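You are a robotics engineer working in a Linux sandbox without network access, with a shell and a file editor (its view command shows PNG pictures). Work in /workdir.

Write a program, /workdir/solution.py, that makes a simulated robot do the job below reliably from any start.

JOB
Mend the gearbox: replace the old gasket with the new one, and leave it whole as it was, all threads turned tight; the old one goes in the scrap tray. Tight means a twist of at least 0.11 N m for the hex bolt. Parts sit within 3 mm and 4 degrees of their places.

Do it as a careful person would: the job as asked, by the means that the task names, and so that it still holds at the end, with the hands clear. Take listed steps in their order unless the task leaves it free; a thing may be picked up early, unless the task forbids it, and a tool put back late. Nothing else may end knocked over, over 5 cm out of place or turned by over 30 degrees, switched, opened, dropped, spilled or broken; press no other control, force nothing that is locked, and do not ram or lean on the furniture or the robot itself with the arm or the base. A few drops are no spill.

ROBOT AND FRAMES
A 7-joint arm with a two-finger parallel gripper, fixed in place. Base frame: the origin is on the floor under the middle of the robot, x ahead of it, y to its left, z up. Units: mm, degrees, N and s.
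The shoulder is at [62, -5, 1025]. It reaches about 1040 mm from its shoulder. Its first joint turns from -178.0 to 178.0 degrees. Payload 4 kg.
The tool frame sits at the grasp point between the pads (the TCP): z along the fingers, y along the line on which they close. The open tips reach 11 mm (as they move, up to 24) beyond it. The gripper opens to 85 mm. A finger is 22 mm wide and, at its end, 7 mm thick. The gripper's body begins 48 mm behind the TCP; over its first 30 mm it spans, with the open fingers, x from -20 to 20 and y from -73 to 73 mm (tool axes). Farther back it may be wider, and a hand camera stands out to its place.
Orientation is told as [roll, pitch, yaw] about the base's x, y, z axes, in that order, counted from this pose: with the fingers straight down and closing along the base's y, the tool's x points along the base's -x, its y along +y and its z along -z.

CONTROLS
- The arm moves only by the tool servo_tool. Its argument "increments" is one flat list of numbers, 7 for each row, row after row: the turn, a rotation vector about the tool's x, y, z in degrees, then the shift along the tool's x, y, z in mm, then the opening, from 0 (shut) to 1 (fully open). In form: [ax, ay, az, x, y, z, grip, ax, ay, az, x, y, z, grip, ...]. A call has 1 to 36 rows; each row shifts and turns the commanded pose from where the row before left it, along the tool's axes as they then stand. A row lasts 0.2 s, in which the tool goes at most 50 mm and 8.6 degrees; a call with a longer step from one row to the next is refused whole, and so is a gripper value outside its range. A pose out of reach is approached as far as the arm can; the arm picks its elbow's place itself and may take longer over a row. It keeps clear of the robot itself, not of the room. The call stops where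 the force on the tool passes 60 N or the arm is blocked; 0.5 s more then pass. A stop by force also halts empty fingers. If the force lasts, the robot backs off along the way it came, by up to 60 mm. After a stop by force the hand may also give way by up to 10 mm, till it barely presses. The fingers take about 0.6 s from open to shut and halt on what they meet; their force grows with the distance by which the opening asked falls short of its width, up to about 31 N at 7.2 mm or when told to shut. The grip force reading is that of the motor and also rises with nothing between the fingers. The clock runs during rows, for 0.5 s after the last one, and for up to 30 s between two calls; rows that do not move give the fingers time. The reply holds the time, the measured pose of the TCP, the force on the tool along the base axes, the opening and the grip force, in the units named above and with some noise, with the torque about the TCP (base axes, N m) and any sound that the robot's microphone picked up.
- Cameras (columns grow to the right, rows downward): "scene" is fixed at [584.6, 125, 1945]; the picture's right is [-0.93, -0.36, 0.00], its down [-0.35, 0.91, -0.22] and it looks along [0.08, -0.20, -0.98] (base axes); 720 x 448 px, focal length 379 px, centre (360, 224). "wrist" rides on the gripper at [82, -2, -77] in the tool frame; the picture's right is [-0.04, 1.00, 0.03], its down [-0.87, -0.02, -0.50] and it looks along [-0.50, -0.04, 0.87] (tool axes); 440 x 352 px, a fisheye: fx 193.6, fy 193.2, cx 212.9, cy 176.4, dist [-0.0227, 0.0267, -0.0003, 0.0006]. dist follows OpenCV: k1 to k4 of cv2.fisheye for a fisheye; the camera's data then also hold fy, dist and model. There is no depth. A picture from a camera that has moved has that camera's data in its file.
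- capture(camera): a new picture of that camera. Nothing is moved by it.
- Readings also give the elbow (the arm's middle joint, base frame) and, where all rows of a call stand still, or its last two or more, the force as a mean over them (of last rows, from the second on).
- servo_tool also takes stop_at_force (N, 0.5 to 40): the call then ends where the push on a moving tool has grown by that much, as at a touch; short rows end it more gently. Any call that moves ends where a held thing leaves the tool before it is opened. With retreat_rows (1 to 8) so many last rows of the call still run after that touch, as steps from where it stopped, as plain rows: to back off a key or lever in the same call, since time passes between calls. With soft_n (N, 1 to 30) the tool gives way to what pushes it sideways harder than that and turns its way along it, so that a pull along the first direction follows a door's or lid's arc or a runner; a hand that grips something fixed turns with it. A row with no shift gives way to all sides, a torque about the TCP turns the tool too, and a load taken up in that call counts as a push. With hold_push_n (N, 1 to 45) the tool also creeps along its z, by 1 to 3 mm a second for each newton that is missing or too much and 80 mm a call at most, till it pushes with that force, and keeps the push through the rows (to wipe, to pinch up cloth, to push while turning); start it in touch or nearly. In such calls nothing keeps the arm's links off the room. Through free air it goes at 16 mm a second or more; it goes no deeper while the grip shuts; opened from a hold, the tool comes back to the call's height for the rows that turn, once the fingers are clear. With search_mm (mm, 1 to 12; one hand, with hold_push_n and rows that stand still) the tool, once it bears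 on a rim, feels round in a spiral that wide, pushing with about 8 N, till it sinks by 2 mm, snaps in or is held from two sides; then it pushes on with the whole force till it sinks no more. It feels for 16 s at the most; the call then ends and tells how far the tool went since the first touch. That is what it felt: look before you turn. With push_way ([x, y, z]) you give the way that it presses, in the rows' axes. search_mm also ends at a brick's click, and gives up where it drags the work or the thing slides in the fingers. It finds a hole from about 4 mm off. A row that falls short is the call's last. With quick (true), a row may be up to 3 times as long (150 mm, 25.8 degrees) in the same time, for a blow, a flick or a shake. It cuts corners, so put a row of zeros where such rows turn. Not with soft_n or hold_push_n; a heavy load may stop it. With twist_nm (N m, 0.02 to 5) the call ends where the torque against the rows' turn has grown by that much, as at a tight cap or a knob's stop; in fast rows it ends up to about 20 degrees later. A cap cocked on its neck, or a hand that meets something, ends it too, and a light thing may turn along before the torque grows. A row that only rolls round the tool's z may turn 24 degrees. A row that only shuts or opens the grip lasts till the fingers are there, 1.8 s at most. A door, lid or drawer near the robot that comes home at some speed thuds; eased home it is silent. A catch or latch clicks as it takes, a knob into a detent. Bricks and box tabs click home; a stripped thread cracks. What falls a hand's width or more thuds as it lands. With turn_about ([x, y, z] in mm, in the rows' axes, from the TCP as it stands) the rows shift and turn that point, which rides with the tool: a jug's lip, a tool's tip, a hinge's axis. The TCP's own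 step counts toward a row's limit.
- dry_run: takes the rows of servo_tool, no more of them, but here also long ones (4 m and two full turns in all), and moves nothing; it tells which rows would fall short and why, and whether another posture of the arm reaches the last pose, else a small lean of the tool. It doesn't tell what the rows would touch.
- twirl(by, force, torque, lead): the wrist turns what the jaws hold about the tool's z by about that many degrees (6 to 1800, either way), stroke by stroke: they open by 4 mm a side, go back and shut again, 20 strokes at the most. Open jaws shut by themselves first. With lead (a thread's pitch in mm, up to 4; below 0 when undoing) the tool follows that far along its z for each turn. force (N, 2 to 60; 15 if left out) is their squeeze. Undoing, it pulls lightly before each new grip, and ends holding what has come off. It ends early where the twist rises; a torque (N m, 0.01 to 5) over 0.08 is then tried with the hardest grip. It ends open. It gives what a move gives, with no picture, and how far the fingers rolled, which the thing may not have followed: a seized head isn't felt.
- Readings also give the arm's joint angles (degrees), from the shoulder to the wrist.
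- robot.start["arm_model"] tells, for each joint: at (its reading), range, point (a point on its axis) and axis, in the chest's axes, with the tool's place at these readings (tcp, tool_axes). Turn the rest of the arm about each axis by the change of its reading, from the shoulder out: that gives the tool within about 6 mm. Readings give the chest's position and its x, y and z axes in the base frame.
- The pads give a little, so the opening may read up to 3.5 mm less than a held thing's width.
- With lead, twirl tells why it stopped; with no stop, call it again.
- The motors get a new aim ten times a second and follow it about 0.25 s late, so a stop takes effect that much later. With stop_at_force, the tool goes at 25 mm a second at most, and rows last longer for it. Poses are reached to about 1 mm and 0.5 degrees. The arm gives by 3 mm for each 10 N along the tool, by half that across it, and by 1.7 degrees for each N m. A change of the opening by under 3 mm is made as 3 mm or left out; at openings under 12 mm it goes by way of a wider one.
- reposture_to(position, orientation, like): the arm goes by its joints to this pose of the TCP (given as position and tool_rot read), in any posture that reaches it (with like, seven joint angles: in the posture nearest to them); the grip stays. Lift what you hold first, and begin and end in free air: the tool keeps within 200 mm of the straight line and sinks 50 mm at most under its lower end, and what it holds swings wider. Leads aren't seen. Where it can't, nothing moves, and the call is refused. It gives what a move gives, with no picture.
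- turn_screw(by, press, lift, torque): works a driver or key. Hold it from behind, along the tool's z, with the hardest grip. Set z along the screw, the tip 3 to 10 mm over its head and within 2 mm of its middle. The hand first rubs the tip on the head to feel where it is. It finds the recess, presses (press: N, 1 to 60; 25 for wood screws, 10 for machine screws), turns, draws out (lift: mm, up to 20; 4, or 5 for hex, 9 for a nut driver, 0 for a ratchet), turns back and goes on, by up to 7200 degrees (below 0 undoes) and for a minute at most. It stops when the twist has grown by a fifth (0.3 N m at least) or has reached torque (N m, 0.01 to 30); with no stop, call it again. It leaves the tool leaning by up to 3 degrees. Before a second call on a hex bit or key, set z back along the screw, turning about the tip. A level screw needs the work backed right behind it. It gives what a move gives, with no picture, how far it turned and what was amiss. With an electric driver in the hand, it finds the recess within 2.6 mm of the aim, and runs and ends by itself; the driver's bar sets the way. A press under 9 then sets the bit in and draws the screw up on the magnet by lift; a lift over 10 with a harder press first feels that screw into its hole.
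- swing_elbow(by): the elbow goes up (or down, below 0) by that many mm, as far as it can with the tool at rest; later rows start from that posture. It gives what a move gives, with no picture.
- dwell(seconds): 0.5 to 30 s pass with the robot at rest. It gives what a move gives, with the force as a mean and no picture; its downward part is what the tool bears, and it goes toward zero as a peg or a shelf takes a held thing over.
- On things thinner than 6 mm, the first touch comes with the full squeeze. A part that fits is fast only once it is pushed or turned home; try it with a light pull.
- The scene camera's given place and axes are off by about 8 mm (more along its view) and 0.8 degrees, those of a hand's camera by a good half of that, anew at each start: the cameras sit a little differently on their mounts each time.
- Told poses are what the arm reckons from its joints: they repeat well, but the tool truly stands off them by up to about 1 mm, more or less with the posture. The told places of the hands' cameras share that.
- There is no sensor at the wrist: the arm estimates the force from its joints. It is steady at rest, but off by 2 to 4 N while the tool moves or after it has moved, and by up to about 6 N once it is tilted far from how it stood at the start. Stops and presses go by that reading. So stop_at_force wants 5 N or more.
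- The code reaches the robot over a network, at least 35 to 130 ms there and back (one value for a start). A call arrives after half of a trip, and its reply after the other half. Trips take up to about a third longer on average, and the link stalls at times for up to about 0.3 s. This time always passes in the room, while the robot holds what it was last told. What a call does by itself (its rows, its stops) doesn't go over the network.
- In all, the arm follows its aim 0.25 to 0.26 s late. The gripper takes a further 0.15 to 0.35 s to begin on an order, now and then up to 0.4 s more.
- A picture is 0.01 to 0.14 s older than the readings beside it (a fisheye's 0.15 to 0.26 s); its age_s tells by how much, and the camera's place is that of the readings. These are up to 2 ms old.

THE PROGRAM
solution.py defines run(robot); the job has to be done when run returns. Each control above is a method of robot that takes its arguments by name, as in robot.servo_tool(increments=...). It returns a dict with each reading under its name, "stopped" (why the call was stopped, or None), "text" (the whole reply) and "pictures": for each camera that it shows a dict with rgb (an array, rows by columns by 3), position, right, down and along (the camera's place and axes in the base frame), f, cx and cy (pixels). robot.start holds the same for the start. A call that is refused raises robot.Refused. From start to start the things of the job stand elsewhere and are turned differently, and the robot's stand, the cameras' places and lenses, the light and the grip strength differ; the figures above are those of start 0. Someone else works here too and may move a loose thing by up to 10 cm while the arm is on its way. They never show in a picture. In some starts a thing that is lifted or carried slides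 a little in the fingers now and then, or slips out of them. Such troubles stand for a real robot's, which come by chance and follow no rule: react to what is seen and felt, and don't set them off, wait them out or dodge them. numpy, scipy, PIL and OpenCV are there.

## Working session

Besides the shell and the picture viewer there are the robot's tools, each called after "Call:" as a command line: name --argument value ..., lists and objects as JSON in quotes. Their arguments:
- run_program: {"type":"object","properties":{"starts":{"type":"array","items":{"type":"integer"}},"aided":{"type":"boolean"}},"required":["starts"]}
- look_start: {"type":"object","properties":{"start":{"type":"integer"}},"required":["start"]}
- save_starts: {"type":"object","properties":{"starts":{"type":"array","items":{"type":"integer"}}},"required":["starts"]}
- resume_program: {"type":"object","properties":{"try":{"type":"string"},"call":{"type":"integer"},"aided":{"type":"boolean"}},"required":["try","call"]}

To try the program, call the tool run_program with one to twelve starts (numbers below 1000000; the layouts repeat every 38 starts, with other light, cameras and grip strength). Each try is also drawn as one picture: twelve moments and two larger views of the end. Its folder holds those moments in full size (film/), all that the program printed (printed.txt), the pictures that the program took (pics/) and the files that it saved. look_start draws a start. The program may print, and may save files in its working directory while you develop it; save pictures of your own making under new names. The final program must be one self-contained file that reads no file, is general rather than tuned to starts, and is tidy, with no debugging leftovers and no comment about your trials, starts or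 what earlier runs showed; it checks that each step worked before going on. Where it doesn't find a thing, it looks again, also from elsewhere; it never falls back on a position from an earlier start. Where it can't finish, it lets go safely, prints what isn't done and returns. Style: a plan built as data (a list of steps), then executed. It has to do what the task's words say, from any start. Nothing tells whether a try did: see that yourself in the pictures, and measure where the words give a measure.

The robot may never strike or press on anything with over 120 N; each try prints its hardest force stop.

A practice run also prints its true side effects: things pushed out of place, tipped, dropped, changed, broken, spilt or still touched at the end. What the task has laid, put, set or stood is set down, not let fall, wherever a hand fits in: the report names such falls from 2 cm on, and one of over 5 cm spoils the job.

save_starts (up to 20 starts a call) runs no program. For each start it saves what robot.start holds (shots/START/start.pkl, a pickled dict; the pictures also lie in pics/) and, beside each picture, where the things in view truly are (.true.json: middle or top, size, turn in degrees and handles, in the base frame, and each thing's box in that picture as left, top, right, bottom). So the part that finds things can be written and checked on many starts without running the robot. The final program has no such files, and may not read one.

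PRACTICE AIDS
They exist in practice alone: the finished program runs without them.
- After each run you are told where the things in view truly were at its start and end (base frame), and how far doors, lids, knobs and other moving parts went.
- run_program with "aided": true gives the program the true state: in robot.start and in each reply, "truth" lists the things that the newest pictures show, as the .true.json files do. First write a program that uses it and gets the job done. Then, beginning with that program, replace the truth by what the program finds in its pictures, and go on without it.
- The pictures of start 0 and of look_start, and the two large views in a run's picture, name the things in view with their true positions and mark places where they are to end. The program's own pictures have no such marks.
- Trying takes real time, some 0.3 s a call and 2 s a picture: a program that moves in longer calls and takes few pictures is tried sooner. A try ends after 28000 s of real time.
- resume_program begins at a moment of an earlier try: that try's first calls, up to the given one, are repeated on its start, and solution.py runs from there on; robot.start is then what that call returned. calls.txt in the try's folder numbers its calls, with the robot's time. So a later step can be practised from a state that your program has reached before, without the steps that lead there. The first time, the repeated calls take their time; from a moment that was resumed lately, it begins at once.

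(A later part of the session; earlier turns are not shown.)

```bash
cd /workdir && cat src/50_job.py
```

```text
# ---------------------------------------------------------------- seeing, picking and placing

SIGHT = unit([-0.31, -0.035, 0.95])  # in the tool's axes: the middle of what the hand camera sees past the fingers
REST_HEIGHT, TRAY_FLOOR, TRAY_RIM = 17.5, 4.0, 30.0
HEAD_OPENING = 25.0


class HeldFast(Unfinished):
    """A gripped part did not come away."""


class Worker:
    def __init__(self, robot):
        self.arm = Arm(robot)
        self.camera_place = self.arm.pose.inverse().of(robot.start["pictures"]["wrist"]["position"])
        self.mount, self.white = np.zeros(6), np.ones(3)
        self.bench = -np.inf
        self.held = self.grip = self.in_hand = self.refuge = None

    def picture(self):
        picture = self.arm.robot.capture(camera="wrist")["pictures"]["wrist"]
        view = View(picture, self.arm.pose, self.mount, self.white)
        view.hide_gripper(self.arm.width)
        return view

    def aloft(self, pose):
        """The pose, raised so that the hand and its load clear everything on the bench."""
        raised = pose.shifted(UP * max(self.bench + (165 if self.held else 145) - pose.p[2], 0))
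        return self.arm.leaned(raised, raised.p, spare=8)

    def travel(self, goal, opening=None):
        arm = self.arm
        near = apart(arm.aim.p, goal.p) < 15 and arm.aim.shifted(goal.p - arm.aim.p).gap(goal) < 15
        way = [] if near else [self.aloft(arm.aim), self.aloft(goal)]
        stopped = arm.hover(*way, goal, opening=0 if self.held else opening)
        if self.held:
            self.check_hold()
        if stopped:
            raise Unfinished(stopped)

    def feel_top(self, top, force=6):
        """Touch a level face with the shut fingers; returns how much higher it is than the point given."""
        arm = self.arm
        goal = hand_down(top + UP * tip_reach(0), arm.easy_yaw(top))
        self.travel(goal.shifted(UP * 14), 0)
        rise = arm.lower(goal, force, leeway=-6, beyond=8)
        arm.go(goal.shifted(UP * 14))
        return rise

    def look(self, target, yaw=0.0, pitch=0.0, distance=200.0):
        """A picture of a point; a pitch below 0 looks more steeply down on it."""
        hand = hand_down(target, self.arm.easy_yaw(target) + yaw)
        hand = hand.turned(hand.R[:, 1] * pitch)
        hand = self.arm.leaned(hand.freed((0, 1, 2), -self.camera_place - SIGHT * distance), target)
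        self.travel(self.aloft(hand), FULL_OPENING)
        return self.picture()

    def overview(self, sides):
        views = []
        for side in sides:
            hand = hand_down(self.arm.shoulder + [500, side, 65], 180).turned([0, -25, 0])
            self.arm.go(self.aloft(self.arm.aim))
            self.arm.hover(hand, opening=0 if self.held else FULL_OPENING)
            views.append(self.picture())
        return views

    def ever_wider(self, point):
        """Pictures with the area that they cover: round a point, then of the whole bench."""
        yield [self.look(point, yaw, -10, 260) for yaw in (-50, 50)], point, 230
        for side in sorted((-280, 0, 280), key=lambda y: abs(y - point[1])):
            yield self.overview((side - 60, side + 60)), self.arm.shoulder + [640, side, 0], 320

    def find(self, part):
        heights = self.bench + np.array([GASKET_THICKNESS, REST_HEIGHT, 35, HOUSING_HEIGHT * part.size])
        for views, middle, half in self.ever_wider(at_height(part.pose.p, self.bench + 20)):
            if part.sighted(views, part.guesses(views, middle, half, heights), ANY_WAY, 0.3):
                views = [self.look(part.pose.p, yaw) for yaw in (70, -70)]
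                if part.sighted(views, [part.pose], ANY_WAY, needed=0.55):
                    return
        raise Unfinished(f"{part.name} is nowhere to be seen")

    def hand_for(self, part, grip, target):
        """The hand's pose in the part's frame, leaning as little as reach at both ends allows; None if there is none."""
        arm = self.arm
        upright = hand_down(grip.point + UP * (tip_reach(grip.width) - grip.depth), grip.yaw)
        outward = part.pose.R.T @ np.cross(unit(at_height(part.pose.of(grip.point) - arm.shoulder, 0)), UP)
        for angle in np.arange(0.0, 36.0):
            axes = [upright.R[:, 1], -upright.R[:, 1]] + [outward] * int(angle < part.side_lean)
            for axis in axes:
                hand = upright.turned(axis * angle, grip.point).shifted(UP * 0.1 * angle)
                if all(arm.reaches(end @ hand) for end in (part.pose, target)):
                    return hand
        return None

    def pick(self, part, target):
        """Take the part and lift it clear, in a grip that can also set it at the target."""
        if part.lost:
            self.find(part)
        for grip in part.grips(self.bench):
            hand = self.approach(part, grip, target)
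            if hand is not None and self.grasp(part, grip, hand):
                return
        raise Unfinished(f"{part.name} could not be gripped")

    def approach(self, part, grip, target):
        """Bring the open fingers over the part, following it if it has been moved; returns what hand_for does."""
        for _ in range(3):
            hand, expected = self.hand_for(part, grip, target), part.pose
            if hand is None:
                return None
            self.travel((expected @ hand).shifted(UP * max(32, self.bench + 48 - expected.of(grip.point)[2])), grip.opening)
            if part.sighted([self.picture()], [expected], LEVEL) and part.pose.gap(expected) < 5:
                return hand
            self.find(part)
        raise Unfinished(f"{part.name} is not seen under the hand")

    def grasp(self, part, grip, hand):
        arm, goal, above = self.arm, part.pose @ hand, self.arm.aim
        arm.go(goal.shifted(UP * (grip.depth + 10)), step=5, stop_at_force=10)
        gripped = arm.lower(goal, force=6, leeway=1.5, beyond=0) < 2.0 and abs(arm.jaws(0) - grip.width) < grip.play
        if gripped:
            self.held, self.grip, self.in_hand, self.refuge = part, grip, arm.pose.inverse() @ part.pose, part.pose
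            stopped = all(arm.go(goal.shifted(UP * 32), step=4, stop_at_force=force) for force in (15, part.pull))
            self.check_hold()
            if not stopped:
                return True
            arm.go(goal, step=2)
            self.release(self.refuge)
            part.pull = 30.0
            raise HeldFast(f"{part.name} does not come away")
        arm.jaws(grip.opening)
        arm.go(above, step=8)
        return False

    def check_hold(self):
        part = self.held
        part.pose = self.arm.pose @ self.in_hand
        if self.arm.width < 2:
            self.held, part.lost = None, True
            raise Unfinished(f"{part.name} slipped out of the fingers")

    def measure_hold(self):
        """See how the held part sits in the fingers, between which it may have slid or swung; returns the picture."""
        self.check_hold()
        part, hand, view = self.held, self.arm.pose, self.picture()
        pads = hand.of([0, 0, 18])
        guesses = [part.pose.turned(hand.R[:, 1] * swung, pads).shifted(hand.R @ [across, 0, along])
                   for swung in (0, -8, 8, -16, 16) for along in (0, 6) for across in (0, -6, 6)]
        if not part.sighted([view], guesses, ANY_WAY, 0.2):
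            raise Unfinished(f"{part.name} is not seen in the fingers")
        self.in_hand = self.arm.aim.inverse() @ part.pose
        return view

    def holding_at(self, target):
        """The hand's pose that has the held part at the target, or tilted there as little as reach allows."""
        return self.arm.leaned(target @ self.in_hand.inverse(), target.p, spare=10)

    def carry(self, target, clearance):
        """Bring the held part over the target; returns a picture from there."""
        self.travel(self.aloft(self.holding_at(target)))
        self.measure_hold()
        self.travel(self.holding_at(target).shifted(UP * clearance))
        return self.measure_hold()

    def set_down(self, target, snug=12.0, push=6.0):
        """Lower the held part onto the target and let go; stopped more than snug above it, feel for its pins first."""
        arm, goal = self.arm, self.holding_at(target)
        arm.go(goal.shifted(UP * (arm.aim.p[2] - goal.p[2] - 3)), step=3)
        left = arm.lower(goal, push, leeway=2, beyond=6)
        self.check_hold()
        if left > 12:
            arm.go(arm.aim.shifted(UP * 20), step=4)
            raise Unfinished(f"{self.held.name} stopped {left:.0f} mm above its place")
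        if left > snug:
            arm.feel_in(push=7)
        self.release(target)

    def release(self, place):
        self.held.pose, self.held = place, None
        self.arm.jaws(self.grip.opening)
        self.arm.hover(self.arm.aim.shifted(UP * 30), step=8)

    def empty_hand(self):
        """After trouble: set what is still held down where it is safe, and open the fingers."""
        if self.held:
            goal = self.holding_at(self.refuge)
            self.arm.hover(self.aloft(self.arm.aim), self.aloft(goal))
            self.arm.lower(goal, force=6, leeway=4, beyond=6)
            self.release(self.refuge)
        elif self.arm.opening == 0:
            self.arm.jaws(HEAD_OPENING)


# ---------------------------------------------------------------- the steps of the job

BOLTS = range(len(BOLT_HOLES))
TORQUE = 0.16  # N m: well over the 0.11 asked, and under what makes the pads slip round the head
TAB_SHOWS, TRAY_RED = 0.4, 0.25
MOUNT_FIRMNESS = np.array([0.1, 0.1, 0.1, 1, 1, 1])


class Job(Worker):
    def __init__(self, robot):
        super().__init__(robot)
        self.size = 1.03
        self.seat = self.tray = self.tray_size = self.aside = None
        self.new_gasket = self.old_gasket = self.cover = None
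        self.home = hand_down(self.arm.shoulder + [390, 0, 75], 180)
        self.overviews = []
        self.peel_pushes = iter((20, 28, 36))

    def raise_arm(self):
        """Take up an elbow-up posture with every joint near the middle of its range."""
        try:
            self.arm.reposture(self.home, [0, 15, 0, 80, 0, 85, 0])
        except self.arm.robot.Refused:
            self.stand_clear()
            raise

    def survey(self):
        """The bench's height and colour, and roughly where the new gasket, the gearbox and the tray are."""
        self.overviews = views = self.overview((-120, 120, 300, -300) if self.overviews else (-120, 120))
        middle = self.arm.shoulder + [660, 0, 0]

        def likeness(z):
            sheets = [view.sample(view.raw, Sheet(at_height(middle, z), 250, 4).points) for view in views[:2]]
            first, second = (np.tanh((cv2.GaussianBlur(s, (0, 0), 1) - cv2.GaussianBlur(s, (0, 0), 4)) / 3) for s in sheets)
            return np.mean(first * second)

        self.bench = max(middle[2] - np.arange(100.0, 400.0, 3.0), key=likeness)
        middle = at_height(middle, self.bench)
        self.white = np.median(views[0].sample(views[0].raw, Sheet(middle, 220, 4).points), axis=(0, 1))
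        for view in views:
            view.correct(self.mount, self.white)
        gasket = self.new_gasket = Gasket("the new gasket", self.size, None, green)
        if not gasket.sighted(views, gasket.guesses(views, middle, 600, [self.bench + REST_HEIGHT]), UPRIGHT):
            raise Unfinished("the new gasket is not seen")
        sheet = Sheet(middle + UP * HOUSING_HEIGHT * self.size, 450, 3)
        self.seat, score = search_outlines(views, self.gearbox_outlines(), sheet, range(0, 180, 3))
        if score < 0.2:
            raise Unfinished("the gearbox is not seen")
        if not self.tray_sighted(views, middle, 600):
            raise Unfinished("the scrap tray is not seen")

    def gearbox_outlines(self):
        return [plate_outline(self.size), seal_outline(self.size), heads_outline(self.size)]

    def tray_sighted(self, views, middle, half):
        sheet = Sheet(at_height(middle, self.bench + TRAY_RIM), half, 2.5)
        for patch in sheet.patches(sheet.spread(views, red)[0] > TRAY_RED, bridge=25)[:4]:
            pose, (length, width) = rectangle(patch)
            if 140 < width <= length < 300 and len(patch) * sheet.cell ** 2 > 0.7 * length * width:
                self.tray, self.tray_size = pose, np.array([length, width])
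                return True
        return False

    def calibrate(self):
        """Fit the camera's mount and the parts' size to pictures of the new gasket from several sides."""
        gasket, views, matches = self.new_gasket, [], []
        for yaw, pitch, distance in ((-100, 0, 205), (0, 30, 230), (0, 0, 240), (100, 0, 205)):
            views.append(self.look(gasket.pose.p, yaw, pitch, distance))
        views += self.overviews
        pose, size, mount = gasket.pose, gasket.size, self.mount
        for view in views:
            if gasket.sighted([view], gasket.guesses([view], pose.p, 130, [pose.p[2]]), UPRIGHT):
                matches.append(gasket.outline.match(view, gasket.pose, 1.5))
        for search in (5, 3, 2, 2):
            fit = least_squares(
                lambda x: np.r_[misses(matches, pose.freed(UPRIGHT, x[:4]), 1 + x[4] / 100, x[5:]), x[5:] * MOUNT_FIRMNESS],
                np.r_[np.zeros(5), mount], loss="soft_l1", f_scale=0.3).x
            pose, size, mount = pose.freed(UPRIGHT, fit[:4]), size * (1 + fit[4] / 100), fit[5:]
            for view in views:
                view.correct(mount, self.white)
            matches = [gasket_outline(size, green).match(view, pose, search) for view in views]
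        shares = [np.sum(np.abs(match.misses(pose)) < 0.7) / len(gasket.outline.normals) for match in matches]
        if min(shares[:4]) < 0.6 or max(shares[4:]) < 0.5:
            self.survey()
            raise Unfinished("the pictures of the new gasket do not agree")
        self.size, self.mount, self.new_gasket = size, mount, Gasket(gasket.name, size, pose, green)

    def measure_gearbox(self):
        """The gasket's seat, from the base plate, the shaft seal and the bolts; the old tab tells which way round it is."""
        size, outlines = self.size, self.gearbox_outlines()
        old = self.old_gasket = Gasket("the old gasket", size, None, rusty, less_red)
        views = [self.look(self.seat.of(UP * COVER_HEIGHT), yaw, pitch, 170)
                 for yaw, pitch in ((90, 5), (0, 25), (0, -5), (-90, 5))]
        rough, _ = search_outlines(views, outlines, Sheet(self.seat.p, 170, 2), range(0, 180, 2))
        ways = [rough.turned(UP * angle, rough.of(BOSS * size)) for angle in (0, 180)]
        seat, share = fit_body(views, outlines, max(ways, key=lambda way: old.tab_shows(views, way)), UPRIGHT)
        if share < 0.4:
            self.survey()
            raise Unfinished("the gearbox is not seen clearly")
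        rise = self.feel_top(seat.of(BOSS * size))
        if abs(rise) > 5:
            raise Unfinished("the cover is not felt where it is seen")
        self.seat = old.pose = seat.shifted(UP * rise)
        self.bench = self.seat.p[2] - HOUSING_HEIGHT * size

    def learn_cover(self):
        """Note its speckles while it is still bolted down, from the side from which it shows in the fingers."""
        self.travel(self.aloft(hand_down(self.seat.p, self.seat.yaw + 180)), FULL_OPENING)
        self.cover = Cover("the cover", self.size, self.seat, self.picture())
        if not self.cover_is_seated(within=2):
            raise Unfinished("the cover is not known again from another side")

    def cover_is_seated(self, within):
        views = [self.look(self.seat.of(UP * COVER_HEIGHT), yaw, 0, 170) for yaw in (-70, 70)]
        return self.cover.sighted(views, [self.seat], ANY_WAY, needed=SURE) and self.cover.pose.gap(self.seat) < within

    def head_top(self, n):
        return self.seat.of(self.size * (BOLT_HOLES[n] + UP * HEAD_TOP))

    def to_head(self, n, rise, yaw):
        """Bring the open fingers round the head of a bolt that stands this far above tight."""
        top = self.head_top(n) + UP * rise
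        goal = hand_down(top + UP * (tip_reach(HEAD_WIDTH) - 6), self.arm.easy_yaw(top) + yaw)
        self.travel(goal.shifted(UP * 18), HEAD_OPENING)
        if self.arm.lower(goal, force=7, leeway=1.5, beyond=0) > 2.5:
            raise Unfinished(f"the fingers do not get round the head of bolt {n + 1}")

    def leave_head(self):
        self.arm.jaws(HEAD_OPENING)
        self.arm.go(self.arm.aim.shifted(UP * 18))

    def spin_bolt(self, n, way, strokes):
        for _ in range(strokes):
            trouble = self.arm.spin(way, HEAD_OPENING)
            if trouble:
                raise Unfinished(f"in turning bolt {n + 1}: {trouble}")

    def undo_bolt(self, n, rise=0.0, strokes=7):
        """Turn a bolt off its thread; it stays in its hole in the cover."""
        self.to_head(n, rise, -STROKE / 2)
        for count in (strokes, 1, 1):
            self.spin_bolt(n, -1, count)
            free = self.arm.tug(HEAD_OPENING) < 1.5
            if free:
                break
        self.leave_head()
        if not free:
            raise Unfinished(f"bolt {n + 1} does not come off its thread")

    def free_place(self):
        """The nearest place for the cover on the bare bench behind the gearbox."""
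        outward = unit(at_height(self.seat.p - self.arm.shoulder, 0))
        middle = at_height(self.seat.p + 150 * outward, self.bench)
        view, sheet = self.look(middle, 0, -20, 300), Sheet(middle, 330, 3)
        rgb = np.log(cv2.GaussianBlur(view.sample(view.rgb, sheet.points), (0, 0), 1) + 6)
        free = (np.ptp(rgb, axis=-1) < 0.28) & (rgb.mean(-1) > np.log(0.4 * self.white.mean()))
        free &= (view.sample(view.valid, sheet.points) > 0.9) & ((sheet.points - self.seat.p) @ outward > -40)
        free &= (np.abs(self.seat.inverse().of(sheet.points)[..., :2]) > self.size * np.array(PLATE_HALVES)).any(-1)
        room = ndimage.distance_transform_edt(np.pad(free, 1))[1:-1, 1:-1] * sheet.cell
        if room.max() < 80:
            raise Unfinished("there is no room for the cover on the bench")
        places = sheet.points[room >= min(room.max(), 95)]
        place = places[apart(places, self.arm.shoulder).argmin()]
        return Pose.level(place, bearing(place - self.arm.shoulder))

    def find_tray(self):
        """Returns the pictures that show it."""
        for views, middle, half in self.ever_wider(self.tray.p):
            if self.tray_sighted(views, middle, half):
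                return views
        raise Unfinished("the scrap tray is not seen")

    def tray_is_below(self, view):
        """Whether what shows of the tray's place, past the held part, is still all tray."""
        edge = 1.08 * self.old_gasket.outline.rims[0]
        view.hide(self.held.pose.of([edge, edge + UP * self.held.height]))
        points = self.tray.of(Sheet(np.zeros(3), 1, 0.02).points * [*(self.tray_size / 2 - 10), 0])
        seen = view.sample(view.valid, points) > 0.9
        return np.mean(view.sample(view.image(red), points)[seen] > TRAY_RED) > 0.85

    def in_tray(self, skew=0.0):
        """The pose of a gasket that lies in the middle of the tray, turned by skew from its length."""
        yaw = self.seat.yaw + wrap(self.tray.yaw - self.seat.yaw, 180) + skew
        edge = Pose.level(np.zeros(3), yaw - self.tray.yaw).of(self.old_gasket.outline.rims[0])
        middle = self.tray.of(-(edge.min(0) + edge.max(0)) / 2)
        return Pose.level(at_height(middle, self.bench + TRAY_FLOOR + GASKET_THICKNESS), yaw)

    def pick_cover(self, target):
        try:
            self.pick(self.cover, target)
        except HeldFast:
            for n in BOLTS:
                self.undo_bolt(n, THREAD_DEPTH - 1, strokes=1)
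            raise

    def take_cover_off(self):
        self.aside = self.aside or self.free_place()
        if self.cover.lost or self.cover.pose.gap(self.aside) > 20:
            self.find_tray()
            self.move_cover_aside()

    def move_cover_aside(self, gasket_clings=False):
        cover, place = self.cover, self.aside
        self.pick_cover(place)
        self.refuge = place
        for known in (gasket_clings, False, False):
            self.travel(self.aloft(self.arm.aim))
            if self.old_gasket.tab_shows([self.measure_hold()], cover.pose) < TAB_SHOWS and not known:
                break
            self.peel_into_tray(next(self.peel_pushes, 40))
        self.carry(place, 22)
        self.set_down(place)
        if not cover.sighted([self.picture()], [place], LEVEL):
            self.find(cover)

    def peel_into_tray(self, push):
        """Lever a clinging gasket off the held cover by pressing its tab on the tray's floor."""
        arm = self.arm
        for skew, tilt in product((0, -20, 20, -40, 40), (12, 16, 20, 25)):
            flat = self.in_tray(skew)
            tilted = flat.turned(flat.R[:, 0] * tilt, flat.of(self.size * TAB_END))
            if arm.reaches(tilted @ self.in_hand.inverse()):
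                break
        if not self.tray_is_below(self.carry(tilted, 42)):
            raise Unfinished("the scrap tray is no longer where it was")
        goal = self.holding_at(tilted)
        arm.go(goal.shifted(UP * 38), goal.shifted(UP * 6), step=4, stop_at_force=10)
        arm.go(goal.shifted(-UP * push), step=1.5, stop_at_force=push)
        arm.hover(goal.shifted(UP * 42), step=2.5)

    def old_gasket_is_scrapped(self):
        gasket, views = self.old_gasket, self.find_tray()
        guesses = gasket.guesses(views, self.tray.p, 170, [self.in_tray().p[2]])
        if not gasket.sighted(views, guesses, ANY_WAY, 0.3, needed=SURE):
            return False
        edge = self.tray.inverse().of(gasket.pose.of(gasket.outline.rims[0]))
        return (np.abs(edge[:, :2]) < self.tray_size / 2).all()

    def scrap_old_gasket(self):
        gasket = self.old_gasket
        if self.old_gasket_is_scrapped():
            return
        self.find(self.cover)
        if gasket.tab_shows([self.look(self.cover.pose.p)], self.cover.pose) > TAB_SHOWS:
            self.move_cover_aside(gasket_clings=True)
        else:
            place = self.in_tray()
            self.pick(gasket, place)
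            if not self.tray_is_below(self.carry(place, 35)):
                self.find_tray()
                place = self.in_tray()
                self.carry(place, 35)
            self.set_down(place)
        if not self.old_gasket_is_scrapped():
            raise Unfinished("the old gasket is not seen in the tray")

    def lay_new_gasket(self):
        gasket = self.new_gasket
        self.pick(gasket, self.seat)
        self.carry(self.seat, 18)
        self.set_down(self.seat, snug=7)
        views = [self.look(self.seat.p, yaw, 0, 180) for yaw in (50, -50)]
        if not gasket.sighted(views, [self.seat], ANY_WAY) or gasket.pose.gap(self.seat) > 4 or gasket.pose.tilt > 1.5:
            raise Unfinished("the new gasket does not lie flat on its seat")

    def refit_cover(self):
        self.pick_cover(self.seat)
        self.carry(self.seat, 18)
        self.set_down(self.seat, snug=3.5, push=10)
        if not self.cover_is_seated(within=8):
            raise Unfinished("the cover is not seen on its seat")
        if self.feel_top(self.seat.of(BOSS * self.size), force=12) > 1.8:
            raise Unfinished("the cover does not go down on its pins")

    def put_bolt_back(self, n):
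        """Find a stray bolt and stand it in its hole, with the hand lying over to the side, away from the cover."""
        arm, mouth = self.arm, self.seat.of(self.size * (BOLT_HOLES[n] + UP * COVER_HEIGHT))
        bolt = StrayBolt(f"bolt {n + 1}", self.size, self.aside)
        inward = arm.easy_yaw(mouth)
        target = bolt.standing(mouth - UP * 14, inward + np.copysign(55, wrap(bearing(mouth - self.seat.p) - inward)))
        self.find(bolt)
        if all(self.hand_for(bolt, grip, target) is None for grip in bolt.grips(self.bench)):
            self.turn_bolt_round(bolt)
        self.pick(bolt, target)
        self.travel(self.holding_at(target).shifted(UP * 22))
        if arm.lower(self.holding_at(target), force=6, leeway=6, beyond=0) > 6:
            arm.feel_in(push=7)
        self.check_hold()
        if bolt.pose.p[2] > target.p[2] + 8:
            raise Unfinished(f"{bolt.name} does not go into its hole")
        self.release(target)

    def turn_bolt_round(self, bolt):
        """Lay a stray bolt with its head half toward the robot."""
        inward = self.arm.easy_yaw(bolt.pose.p)
        place = Pose.level(self.aside.p, inward + np.copysign(60, wrap(bolt.pose.yaw - inward)))
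        self.pick(bolt, bolt.pose)
        self.travel(self.holding_at(place).shifted(UP * 40))
        self.arm.lower(self.holding_at(place), force=6, leeway=20, beyond=10)
        self.release(place)
        self.find(bolt)

    def screw_in_bolt(self, n):
        self.to_head(n, THREAD_DEPTH, STROKE / 2)
        if self.arm.jaws(0) < 4:
            self.leave_head()
            self.put_bolt_back(n)
            self.to_head(n, THREAD_DEPTH, STROKE / 2)
        self.spin_bolt(n, 1, 5)
        self.leave_head()

    def tighten_bolt(self, n):
        self.to_head(n, 1.5, 0)
        tight = any("rose to the torque" in self.arm.twirl(by=720, force=30, torque=TORQUE, lead=PITCH) for _ in range(2))
        self.leave_head()
        if not tight:
            raise Unfinished(f"bolt {n + 1} does not come tight")
        if abs(self.feel_top(self.head_top(n))) > 2:
            raise Unfinished(f"the head of bolt {n + 1} is not down on the cover")

    def inspect(self):
        if not self.cover_is_seated(within=3):
            raise Unfinished("the cover does not sit as it did")
        if self.new_gasket.tab_shows([self.look(self.seat.p, 90, 0, 180)], self.seat) < TAB_SHOWS:
            raise Unfinished("the new gasket's tab is not seen under the cover")
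        if not self.old_gasket_is_scrapped():
            raise Unfinished("the old gasket is not seen in the tray")

    def stand_clear(self):
        self.travel(self.home)


PLAN = [
    ("raise the arm", Job.raise_arm),
    ("find the things on the bench", Job.survey),
    ("calibrate the hand camera", Job.calibrate),
    ("measure the gearbox", Job.measure_gearbox),
    ("note how the cover sits", Job.learn_cover),
    *[(f"undo bolt {n + 1}", Job.undo_bolt, n) for n in BOLTS],
    ("take the cover off", Job.take_cover_off),
    ("put the old gasket in the scrap tray", Job.scrap_old_gasket),
    ("lay the new gasket on the housing", Job.lay_new_gasket),
    ("put the cover back", Job.refit_cover),
    *[(f"screw bolt {n + 1} in", Job.screw_in_bolt, n) for n in BOLTS],
    *[(f"tighten bolt {n + 1}", Job.tighten_bolt, n) for n in BOLTS],
    ("inspect the work", Job.inspect),
    ("take the hand away", Job.stand_clear),
]
ATTEMPTS = 5


def attempt(job, title, action, *arguments):
    """Whether the step got done, in a few attempts that each begin with an empty hand."""
    for _ in range(ATTEMPTS):
        try:
            job.empty_hand()
            action(job, *arguments)
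            return True
        except (Unfinished, job.arm.robot.Refused) as trouble:
            print(f"Trouble with the step '{title}': {trouble}")
    return False


def run(robot):
    job = Job(robot)
    for number, step in enumerate(PLAN):
        if not attempt(job, *step):
            attempt(job, *PLAN[-1])
            print("Not done: " + "; ".join(title for title, *_ in PLAN[number:-1] or [step]))
            return
    print("The gearbox is mended.")
```

```bash
cd /workdir && cat src/20_view.py src/30_shapes.py src/40_parts.py
```

```text
# ---------------------------------------------------------------- pictures

class View:
    """One picture with its camera; colours are given relative to the bench's."""

    def __init__(self, picture, hand=None, mount=np.zeros(6), white=np.ones(3)):
        left, _, right = np.linalg.svd(np.array([picture[k] for k in ("right", "down", "along")], float).T)
        self.told = Pose(np.array(picture["position"], float), left @ right)
        self.hand = hand
        self.focal = np.array([picture["f"], picture.get("fy", picture["f"])])
        self.centre = np.array([picture["cx"], picture["cy"]])
        self.fisheye = picture["dist"] if picture.get("model") == "fisheye" else None
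        self.raw = np.asarray(picture["rgb"], np.float32)
        self.valid = np.ones(self.raw.shape[:2], np.float32)
        self.correct(mount, white)

    def correct(self, mount, white):
        self.camera = self.told.nudged(mount)
        self.rgb = self.raw / np.float32(white / np.mean(white))
        self.images = {}

    def image(self, feature):
        if feature not in self.images:
            self.images[feature] = np.float32(feature(self))
        return self.images[feature]

    def stretch(self, angle):
        return np.polyval([*self.fisheye[::-1], 1.0], angle ** 2)

    def pixels(self, points, camera=None):
        q = (camera or self.camera).inverse().of(points)
        if self.fisheye is None:
            return q[..., :2] / np.maximum(q[..., 2:], 1.0) * self.focal + self.centre
        radius = np.hypot(q[..., 0], q[..., 1]) + 1e-9
        angle = np.arctan2(radius, q[..., 2])
        return q[..., :2] * (angle * self.stretch(angle) / radius)[..., None] * self.focal + self.centre

    def rays(self, pixels):
        flat = (np.asarray(pixels, float) - self.centre) / self.focal
        radius = np.linalg.norm(flat, axis=-1, keepdims=True) + 1e-12
        angle = np.arctan(radius)
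        if self.fisheye is not None:
            angles = np.linspace(0, 1.7, 1000)
            angle = np.interp(radius, angles * self.stretch(angles), angles)
        return np.concatenate([flat / radius * np.sin(angle), np.cos(angle)], -1) @ self.camera.R.T

    def on_level(self, pixels, z):
        rays = self.rays(pixels)
        return self.camera.p + rays * (z - self.camera.p[2]) / np.minimum(rays[..., 2:], -1e-3)

    def sample(self, image, points):
        """The image's values where the points show; 0 outside of it."""
        pixels = np.float32(self.pixels(points))
        sheet = pixels.reshape(-1, pixels.shape[-2] if pixels.ndim > 1 else 1, 2)
        values = cv2.remap(np.float32(image), sheet[..., 0], sheet[..., 1], cv2.INTER_LINEAR)
        return values.reshape(pixels.shape[:-1] + image.shape[2:])

    def hide(self, corners):
        """Mark what a convex body with these corners covers as not seen."""
        outline = cv2.convexHull(np.int32(np.round(np.clip(self.pixels(corners), -2000, 2000))).reshape(-1, 2))
        cv2.fillConvexPoly(self.valid, outline, 0.0)

    def hide_gripper(self, opening):
        rows, columns = np.indices(self.valid.shape)
        self.valid[np.hypot(columns - self.centre[0], rows - self.centre[1]) > 1.1 * self.focal[0]] = 0
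        half, tip = opening / 2, tip_reach(opening)
        for side in (-1, 1):
            for depth, inner, outer, back, front in ((12, half - 0.7, half + 9, tip - 38, tip + 1),
                                                     (14, half, half + 19, tip - 60, tip - 22),
                                                     (20, half, half + 36, -45, tip - 38),
                                                     (22, 0, 70, -65, -44)):
                self.hide(self.hand.of([[x, side * y, z] for x in (-depth, 0, depth)
                                        for y in np.linspace(inner, outer, 3) for z in (back, front)]))

    def ratio(self, a, b):
        """Log ratio of two colour channels."""
        return np.log((self.rgb[..., a] + 6) / (self.rgb[..., b] + 6))


def ramp(values, low, high):
    return np.float32(np.clip((values - low) / (high - low), 0, 1))


def green(view):
    return (view.rgb[..., 1] - view.rgb[..., 0] - np.maximum(view.rgb[..., 2] - view.rgb[..., 1] - 10, 0)) / 60


def blue(view):
    return 2 * np.minimum(view.ratio(2, 0), 0.4 + 2 * view.ratio(2, 1))


def less_red(view):
    return 1.1 * view.ratio(1, 2) - 2 * view.ratio(0, 1)


def red(view):
    return np.minimum(view.ratio(0, 1), -less_red(view))


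def rusty(view):
    return 2 * np.clip(view.ratio(0, 2), -0.1, 0.5) - 3 * np.maximum(view.ratio(0, 1) - 0.45, 0)


def brassy(view):
    return ramp(view.ratio(1, 2), 0.1, 0.55) * (1 - ramp(view.ratio(0, 1), 0.6, 0.9))


def dark(view):
    return -np.sqrt(view.rgb.mean(-1) / 25)


class Sheet:
    """A level square grid of points, onto which pictures are spread."""

    def __init__(self, middle, half, cell):
        steps = np.arange(-int(half / cell), int(half / cell) + 1) * cell
        self.points = np.asarray(middle, float) + np.stack([*np.meshgrid(steps, steps), np.zeros((len(steps),) * 2)], -1)
        self.cell = cell

    def spread(self, views, feature):
        """The feature's mean over the views that see each point, and the number of those views."""
        seen = np.array([view.sample(view.valid, self.points) for view in views])
        values = np.array([view.sample(view.image(feature), self.points) for view in views])
        return np.float32((values * seen).sum(0) / np.maximum(seen.sum(0), 0.5)), seen.sum(0)

    def patches(self, mask, bridge=0.0):
        """The points of each connected patch of the mask, largest first; gaps up to bridge mm are closed."""
        size = 2 * int(bridge / self.cell / 2) + 1
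        closed = cv2.morphologyEx(np.uint8(mask), cv2.MORPH_CLOSE, np.ones((size, size), np.uint8))
        labels, _ = ndimage.label(closed)
        found = [self.points[box][labels[box] == n + 1] for n, box in enumerate(ndimage.find_objects(labels))]
        return sorted(found, key=len, reverse=True)


def rectangle(points):
    """Pose (x along the long side) and size of the smallest rectangle round level points."""
    middle, size, angle = cv2.minAreaRect(np.float32(points[:, :2]))
    return Pose.level([*middle, points[0, 2]], angle + 90 * (size[0] < size[1])), np.sort(size)[::-1]


@dataclass(frozen=True)
class Match:
    """Points of a body, the pixels at which they were found, and the way in the picture along which that holds."""
    view: View
    points: np.ndarray
    pixels: np.ndarray
    across: np.ndarray
    in_sight: int

    def misses(self, pose, grow=1.0, mount=None):
        camera = None if mount is None else self.view.told.nudged(mount)
        return ((self.view.pixels(pose.of(self.points * grow), camera) - self.pixels) * self.across).sum(1)


@dataclass(frozen=True)
class Outline:
    """An edge across which a feature falls off: level outward normals, and one or more rims of points."""
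    feature: Callable
    normals: np.ndarray
    rims: np.ndarray

    def seen_from(self, eye):
        """For each normal, the point of the rim that stands out farthest."""
        out = ((self.rims - eye) * self.normals).sum(-1) / (eye[2] - self.rims[..., 2])
        return self.rims[out.argmax(0), np.arange(len(self.normals))]

    def match(self, view, pose, search):
        """Where the feature falls off most, within search mm along each normal."""
        points, offsets = self.seen_from(pose.inverse().of(view.camera.p)), np.linspace(-1, 1, 31) * (search + 1.0)
        lines, spacing = pose.of(points[:, None] + self.normals[:, None] * offsets[:, None]), offsets[1] - offsets[0]
        in_sight = view.sample(view.valid, lines).min(1) > 0.9
        values = view.sample(view.image(self.feature), lines)
        fall = -ndimage.gaussian_filter1d(values, 0.5 / spacing, axis=1, order=1, mode="nearest") / spacing
        peak = (fall * np.exp(-0.5 * (offsets / search) ** 2))[:, 2:-2].argmax(1) + 2
        near = np.abs(offsets - offsets[peak, None]) < 1.3
        height = np.where(near, fall, 0).max(1)
        weight = np.where(near, np.maximum(fall - 0.5 * height[:, None], 0), 0) + 1e-9
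        edges = view.pixels(pose.of(points + self.normals * ((weight @ offsets) / weight.sum(1))[:, None]))
        along = unit(view.pixels(pose.of(points + 0.1 * np.cross(UP, self.normals))) - view.pixels(pose.of(points)))
        found = in_sight & (height > 0.05)
        return Match(view, points[found], edges[found], along[found][:, ::-1] * [1, -1], in_sight.sum())


class Speckles:
    """The mottling of a level face, learnt from one picture as small patches that can each be found again."""
    half, cell, count = 5.0, 0.5, 80

    def __init__(self, view, pose, middles):
        squares = pose.of([Sheet(middle, self.half, self.cell).points for middle in middles])
        seen = view.sample(view.valid, squares).min((1, 2)) > 0.9
        patches = view.sample(cv2.GaussianBlur(view.image(dark), (0, 0), 0.7), squares[seen])
        grain = [np.linalg.eigvalsh(np.cov(np.reshape(np.gradient(patch), (2, -1))))[0] for patch in patches]
        best = np.argsort(grain)[-self.count:]
        self.middles, self.patches = middles[seen][best], patches[best]

    def match(self, view, pose, search):
        """Where each patch shows, within search mm; it counts twice, once for each axis of the picture."""
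        shifts, places, scores = Sheet(np.zeros(3), search, self.cell).points, [], []
        for middle, patch in zip(self.middles, self.patches):
            around = view.sample(view.image(dark), pose.of(Sheet(middle, self.half + search, self.cell).points))
            score = cv2.matchTemplate(around, patch, cv2.TM_CCOEFF_NORMED)
            weight = np.maximum(score - score.max() + 0.1, 0)
            places.append(middle + np.tensordot(weight, shifts, 2) / weight.sum())
            scores.append(score.max())
        in_sight = view.sample(view.valid, pose.of(self.middles)) > 0.9
        found = np.flatnonzero(in_sight & (np.array(scores) > 0.7))
        twice = np.repeat(found, 2)
        axes = np.tile(np.eye(2), (len(found), 1))
        return Match(view, self.middles[twice], view.pixels(pose.of(places))[twice], axes, 2 * in_sight.sum())


def search_outlines(views, outlines, sheet, yaws):
    """The level pose on the sheet where a body's edges show best, and how well they do, from 0 to 1."""
    half = int(max(apart(outline.rims, np.zeros(3)).max() for outline in outlines) / sheet.cell) + 1
    falls = [falling_ways(views, outline.feature, sheet, outline.rims[..., 2].mean()) for outline in outlines]
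    best = None, -1.0
    for yaw in yaws:
        spin, score = turn(UP * yaw).T, 0.0
        for outline, fall in zip(outlines, falls):
            columns, rows = np.int32(np.round(outline.rims.mean(0) @ spin / sheet.cell))[:, :2].T + half
            for image, part in zip(fall, (outline.normals @ spin).T):
                template = np.zeros((2 * half + 1,) * 2, np.float32)
                np.add.at(template, (rows, columns), part / len(part) / len(outlines))
                score = score + cv2.filter2D(image, -1, template, borderType=cv2.BORDER_CONSTANT)
        if score.max() > best[1]:
            best = Pose.level(sheet.points.reshape(-1, 3)[score.argmax()], yaw), score.max()
    return best


def falling_ways(views, feature, sheet, height):
    """The x and y parts of the direction in which the feature falls off, at a height above the sheet."""
    falls, count = 0.0, 0.0
    for view in views:
        points = sheet.points + UP * height
        image = cv2.GaussianBlur(view.sample(view.image(feature), points), (0, 0), 1.5 / sheet.cell)
        seen = cv2.erode(view.sample(view.valid, points), np.ones((5, 5)))
        fall = -np.array(np.gradient(image, sheet.cell)[::-1])
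        falls, count = falls + seen * fall / (np.linalg.norm(fall, axis=0) + 0.05), count + seen
    return np.float32(falls / np.maximum(count, 1.0))


def misses(matches, *placing):
    """Distances in pixels from the body's points to where they were found."""
    return np.concatenate([match.misses(*placing) for match in matches])


def fit_body(views, marks, pose, free, firm=0.05):
    """Fit a body's outlines or speckles to the pictures, moving it along its free axes; firm holds it to the pose given.

    Returns the pose and the share of the marks in sight that were found in their place.
    """
    share = 0.0
    for search in (6, 3, 2, 1.5):
        matches = [mark.match(view, pose, search) for view, mark in product(views, marks)]
        if sum(len(match.points) for match in matches) < 12:
            return pose, 0.0
        fit = least_squares(lambda values: np.r_[misses(matches, pose.freed(free, values)), firm * values],
                            np.zeros(len(free)), loss="cauchy", f_scale=search / 3, max_nfev=30)
        pose = pose.freed(free, fit.x)
        share = np.sum(np.abs(misses(matches, pose)) < 1.0) / max(sum(match.in_sight for match in matches), 40)
    return pose, share


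# ---------------------------------------------------------------- the parts' shapes
# Gearbox, cover and gaskets share one frame: on the gasket's upper face, x toward the small end, the tab toward -y.
# All lengths are multiplied by the size that is measured.

BOLT_HOLES = np.array([[-56.76, 41.16, 0], [58.1, -36.22, 0], [58.1, 36.22, 0], [-56.76, -41.16, 0]])  # crosswise
PIN_HOLES = np.array([[-19.63, 47.27, 0], [75.13, 0, 0]])
BAND_WIDTH, GASKET_THICKNESS, TAB_WIDTH, TAB_END = 7.9, 1.5, 22.8, np.array([-9.7, -72.9, 0])
HOUSING_HEIGHT, PLATE_TOP, PLATE_HALVES = 53.5, -48.0, (98.7, 70.1)
COVER_HEIGHT, BOSS, BOSS_WIDTH, SEAL_RADIUS = 21.5, np.array([1.2, 0, 40.3]), 40.0, 8.3
HEAD_WIDTH, HEAD_TOP, BOLT_TIP, THREAD_DEPTH, PITCH = 13.0, 32.4, -9.6, 7.0, 1.25  # heights of a tight bolt
LYING_BOLT = Pose(UP * 3.0, turn([0, 80.5, 0]))  # its tip and axis (z), when it lies on the bench along x


def egg_distance(points):
    """Signed distance to the egg-shaped wall of the gearbox."""
    x, y = points[..., 0], points[..., 1]
    big, small, slope = -24.53, 38.73, 0.1766
    core = np.clip(x - np.abs(y) * slope / np.sqrt(1 - slope ** 2), big, small)
    return np.hypot(x - core, y) - 48.68 + slope * (core - big)


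def gasket_distance(points):
    """Signed distance to the gasket's edge: a band along that wall, with a tab and six eyes."""
    x, y, egg = points[..., 0], points[..., 1], egg_distance(points)
    across, along = np.abs(x + 9.68) - 4.5, np.abs(y + 51.45) - 14.55
    tab = np.hypot(np.maximum(across, 0), np.maximum(along, 0)) + np.minimum(np.maximum(across, along), 0) - 6.9
    to_hole = apart(points[..., None, :], np.r_[BOLT_HOLES, PIN_HOLES]).min(-1)
    band = np.maximum(np.minimum(egg, tab), -egg - BAND_WIDTH)
    return np.maximum(np.minimum(band, to_hole - 9.2), 4.1 - to_hole)


def gasket_outline(size, colour):
    points = Sheet(np.zeros(3), 95, 1.5).points.reshape(-1, 3)
    points = points[np.abs(gasket_distance(points)) < 0.5]
    normals = unit(np.stack([gasket_distance(points + e) - gasket_distance(points - e) for e in 0.05 * np.eye(3)], -1))
    return Outline(colour, normals, size * (points - normals * gasket_distance(points)[:, None])[None])


def round_outline(size, feature, middles, rims):
    """Upright round things, with rims of the given heights and radii."""
    normals = np.tile(heading(np.arange(0, 360, 10)), (len(middles), 1))
    middles = np.repeat(middles, 36, axis=0)
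    return Outline(feature, normals, size * np.array([middles + UP * z + radius * normals for z, radius in rims]))


def seal_outline(size):
    return round_outline(size, dark, [BOSS], [(0, SEAL_RADIUS)])


def heads_outline(size, holes=BOLT_HOLES, rise=0.0):
    return round_outline(size, brassy, holes + UP * rise / size, [(COVER_HEIGHT + 0.5, 7.9), (HEAD_TOP, 6.8)])


def cover_speckles(size, view, seat):
    """Those of the cover's flat top, where the boss does not hide it."""
    view.hide(seat.of(round_outline(size, dark, [BOSS], [(0, 21), (COVER_HEIGHT - BOSS[2], 21)]).rims))
    points = Sheet(UP * COVER_HEIGHT, 80, 4).points
    return Speckles(view, seat, size * points[egg_distance(points) < -8])


def lying_bolt_outline(size):
    """Made of arcs round the bolt's axis, each facing one way."""
    sides = [(along, 3.0) for along in range(1, 29, 3)] + [(along, 7.0) for along in np.linspace(33.5, 41, 12)]
    ends = 4 * [(0, 2.5, 180, 180), (42, 6.5, 0, 180)]
    arcs = [(along, radius, way, 70) for along, radius in sides for way in (90, -90)] + ends
    rims = [[UP * along + radius * heading(way + t * half) for along, radius, way, half in arcs] for t in np.linspace(-1, 1, 13)]
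    return Outline(brassy, heading([way for _, _, way, _ in arcs]), size * LYING_BOLT.of(rims))


def plate_outline(size):
    points, normals = [], []
    for quarter in range(4):
        normal, out, half = heading(90 * quarter), PLATE_HALVES[quarter % 2], PLATE_HALVES[1 - quarter % 2] - 15
        points += [at_height(BOSS, PLATE_TOP) + normal * out + np.cross(UP, normal) * along for along in np.linspace(-half, half, 40)]
        normals += [normal] * 40
    return Outline(blue, np.array(normals), size * np.array([points]))


# ---------------------------------------------------------------- the loose parts

LEVEL, UPRIGHT, ANY_WAY = (0, 1, 5), (0, 1, 2, 5), range(6)  # the axes along which a fit may move a part
SEEN, SURE = 0.5, 0.7  # shares of its marks that a fit finds


def best_fit(fits):
    return max(fits, key=lambda fit: fit[1])


@dataclass(frozen=True)
class Grip:
    """Where the pads take a part, how far the tips reach past that point, and the hand's yaw in the part's frame."""
    point: np.ndarray
    depth: float
    yaw: float
    opening: float
    width: float
    play: float


class Part:
    """Something that is carried; pose is where it was last seen. Each of its looks is a list of outlines."""
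    height = 0.0
    side_lean = 15.0  # how far the hand may lean toward one finger in taking it
    pull = 15.0  # how hard it is pulled if it sticks

    def __init__(self, name, size, pose):
        self.name, self.size, self.pose, self.lost = name, size, pose, False

    def fit(self, views, pose, free, firm):
        return best_fit(fit_body(views, look, pose, free, firm) for look in self.looks(pose))

    def sighted(self, views, guesses, free, firm=0.05, needed=SEEN):
        """Fit the part to the pictures from each guess and keep the best, if the needed share of its marks is found."""
        fits = []
        for guess in guesses:
            fits.append(self.fit(views, guess, free, firm))
            if fits[-1][1] > SURE:
                break
        pose, share = best_fit(fits)
        if share > needed:
            self.pose, self.lost = pose, False
        return share > needed

    def guesses(self, views, middle, half, heights):
        """The likeliest level pose at each of the heights, within half mm of the middle."""
        places = [Pose.level(at_height(middle, z)) for z in heights]
        found = [search_outlines(views, look, Sheet(place.p, half, 2.5), range(0, 360, 4))
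                 for place in places for look in self.looks(place)]
        return [pose for pose, _ in sorted(found, key=lambda hit: -hit[1])]


class Gasket(Part):
    def __init__(self, name, size, pose, *colours):
        super().__init__(name, size, pose)
        self.outlines = [gasket_outline(size, colour) for colour in colours]
        self.outline = self.outlines[0]

    def looks(self, pose):
        return [[outline] for outline in self.outlines]

    def tab_shows(self, views, pose):
        """How much of its colour there is at the place of the tab, in the picture that shows it best."""
        points = pose.of(self.size * Sheet(TAB_END + [0, 6, 0], 3, 1).points)
        return max(np.median(view.sample(view.image(self.outline.feature) * view.valid, points)) for view in views)

    def grips(self, bench):
        """On the housing or on the bare bench, only the tab can be had."""
        def grip(point, depth, yaw, opening, width, play):
            point = self.size * np.array(point)
            return Grip(point, min(depth, self.pose.of(point)[2] - bench + 0.7), yaw, opening, width * self.size, play)

        tab = [grip(TAB_END + [0, 11, 0], 5.5, -90, 36, TAB_WIDTH, 3.5)]
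        band = [grip([x, side * (41.05 - 0.1794 * x), 0], 4.0, yaw - side * 10.2, 18, BAND_WIDTH, 2.5)
                for x, side in ((15, 1), (18, -1), (28, 1), (3, 1), (30, -1)) for yaw in (0, 180)]
        return band + tab if 4 < self.pose.p[2] - bench < 35 else tab


class Cover(Part):
    """The cover with the undone bolts, which stay in its holes."""
    height, side_lean = HEAD_TOP, 0.0

    def __init__(self, name, size, seat, view):
        super().__init__(name, size, seat)
        self.seat, self.speckles = seat, cover_speckles(size, view, seat)

    def fit(self, views, pose, free, firm):
        """By the speckles where they show; the seal and the loose bolts give a rough pose, never a sure one."""
        rough, share = super().fit(views, pose, free, firm)
        fine = best_fit(fit_body(views, [self.speckles], start, free) for start in (pose, rough))
        return fine if fine[1] > SEEN else (rough, min(share, SURE))

    def looks(self, pose):
        """The bolts hang by their heads, unless they stand on their threads or on the bench."""
        tip = BOLT_TIP * self.size
        support = tip + THREAD_DEPTH if apart(pose.p, self.seat.p) < 5 else -HOUSING_HEIGHT * self.size
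        rise = np.clip(self.seat.p[2] + support - pose.p[2] - tip, 0, -tip)
        return [[seal_outline(self.size), heads_outline(self.size, rise=rise)]]

    def guesses(self, views, middle, half, heights):
        return [pose.turned(UP * angle, pose.of(BOSS * self.size))
                for pose in super().guesses(views, middle, half, heights) for angle in (0, 180)]

    def grips(self, bench):
        """Across the cover first: held so, it bears a push on the gasket's tab."""
        return [Grip(self.size * BOSS - 6 * UP, 8, yaw, 68, BOSS_WIDTH * self.size, 4) for yaw in (180, 0, -90, 90)]


class StrayBolt(Part):
    """A bolt that has come out of the cover and lies on the bench."""

    def looks(self, pose):
        return [[lying_bolt_outline(self.size)]]

    def fit(self, views, pose, free, firm):
        """It lies level; wood has its colour too, so it counts only as far as the bench round it is bare."""
        pose, share = super().fit(views, pose, LEVEL, firm)
        around = pose.of([21, 0, 0] + heading(np.arange(0, 360, 15)) * [32, 16, 0])
        return pose, share * (1 - np.mean([view.sample(view.image(brassy), around) > 0.5 for view in views]))

    def guesses(self, views, middle, half, heights):
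        return super().guesses(views, middle, half, [self.pose.p[2]])

    def grips(self, bench):
        """By the head, with the pads' edge just clear of its flange."""
        return [Grip(LYING_BOLT.of(UP * 35) * self.size + [11, 0, 0], 6.5, yaw, 27, HEAD_WIDTH * self.size, 4) for yaw in (180, 0)]

    def standing(self, tip, side):
        """Its pose when upright, with what lay uppermost facing the given bearing."""
        return Pose.level(tip, side + 180) @ Pose(LYING_BOLT.p * self.size, LYING_BOLT.R).inverse()
```

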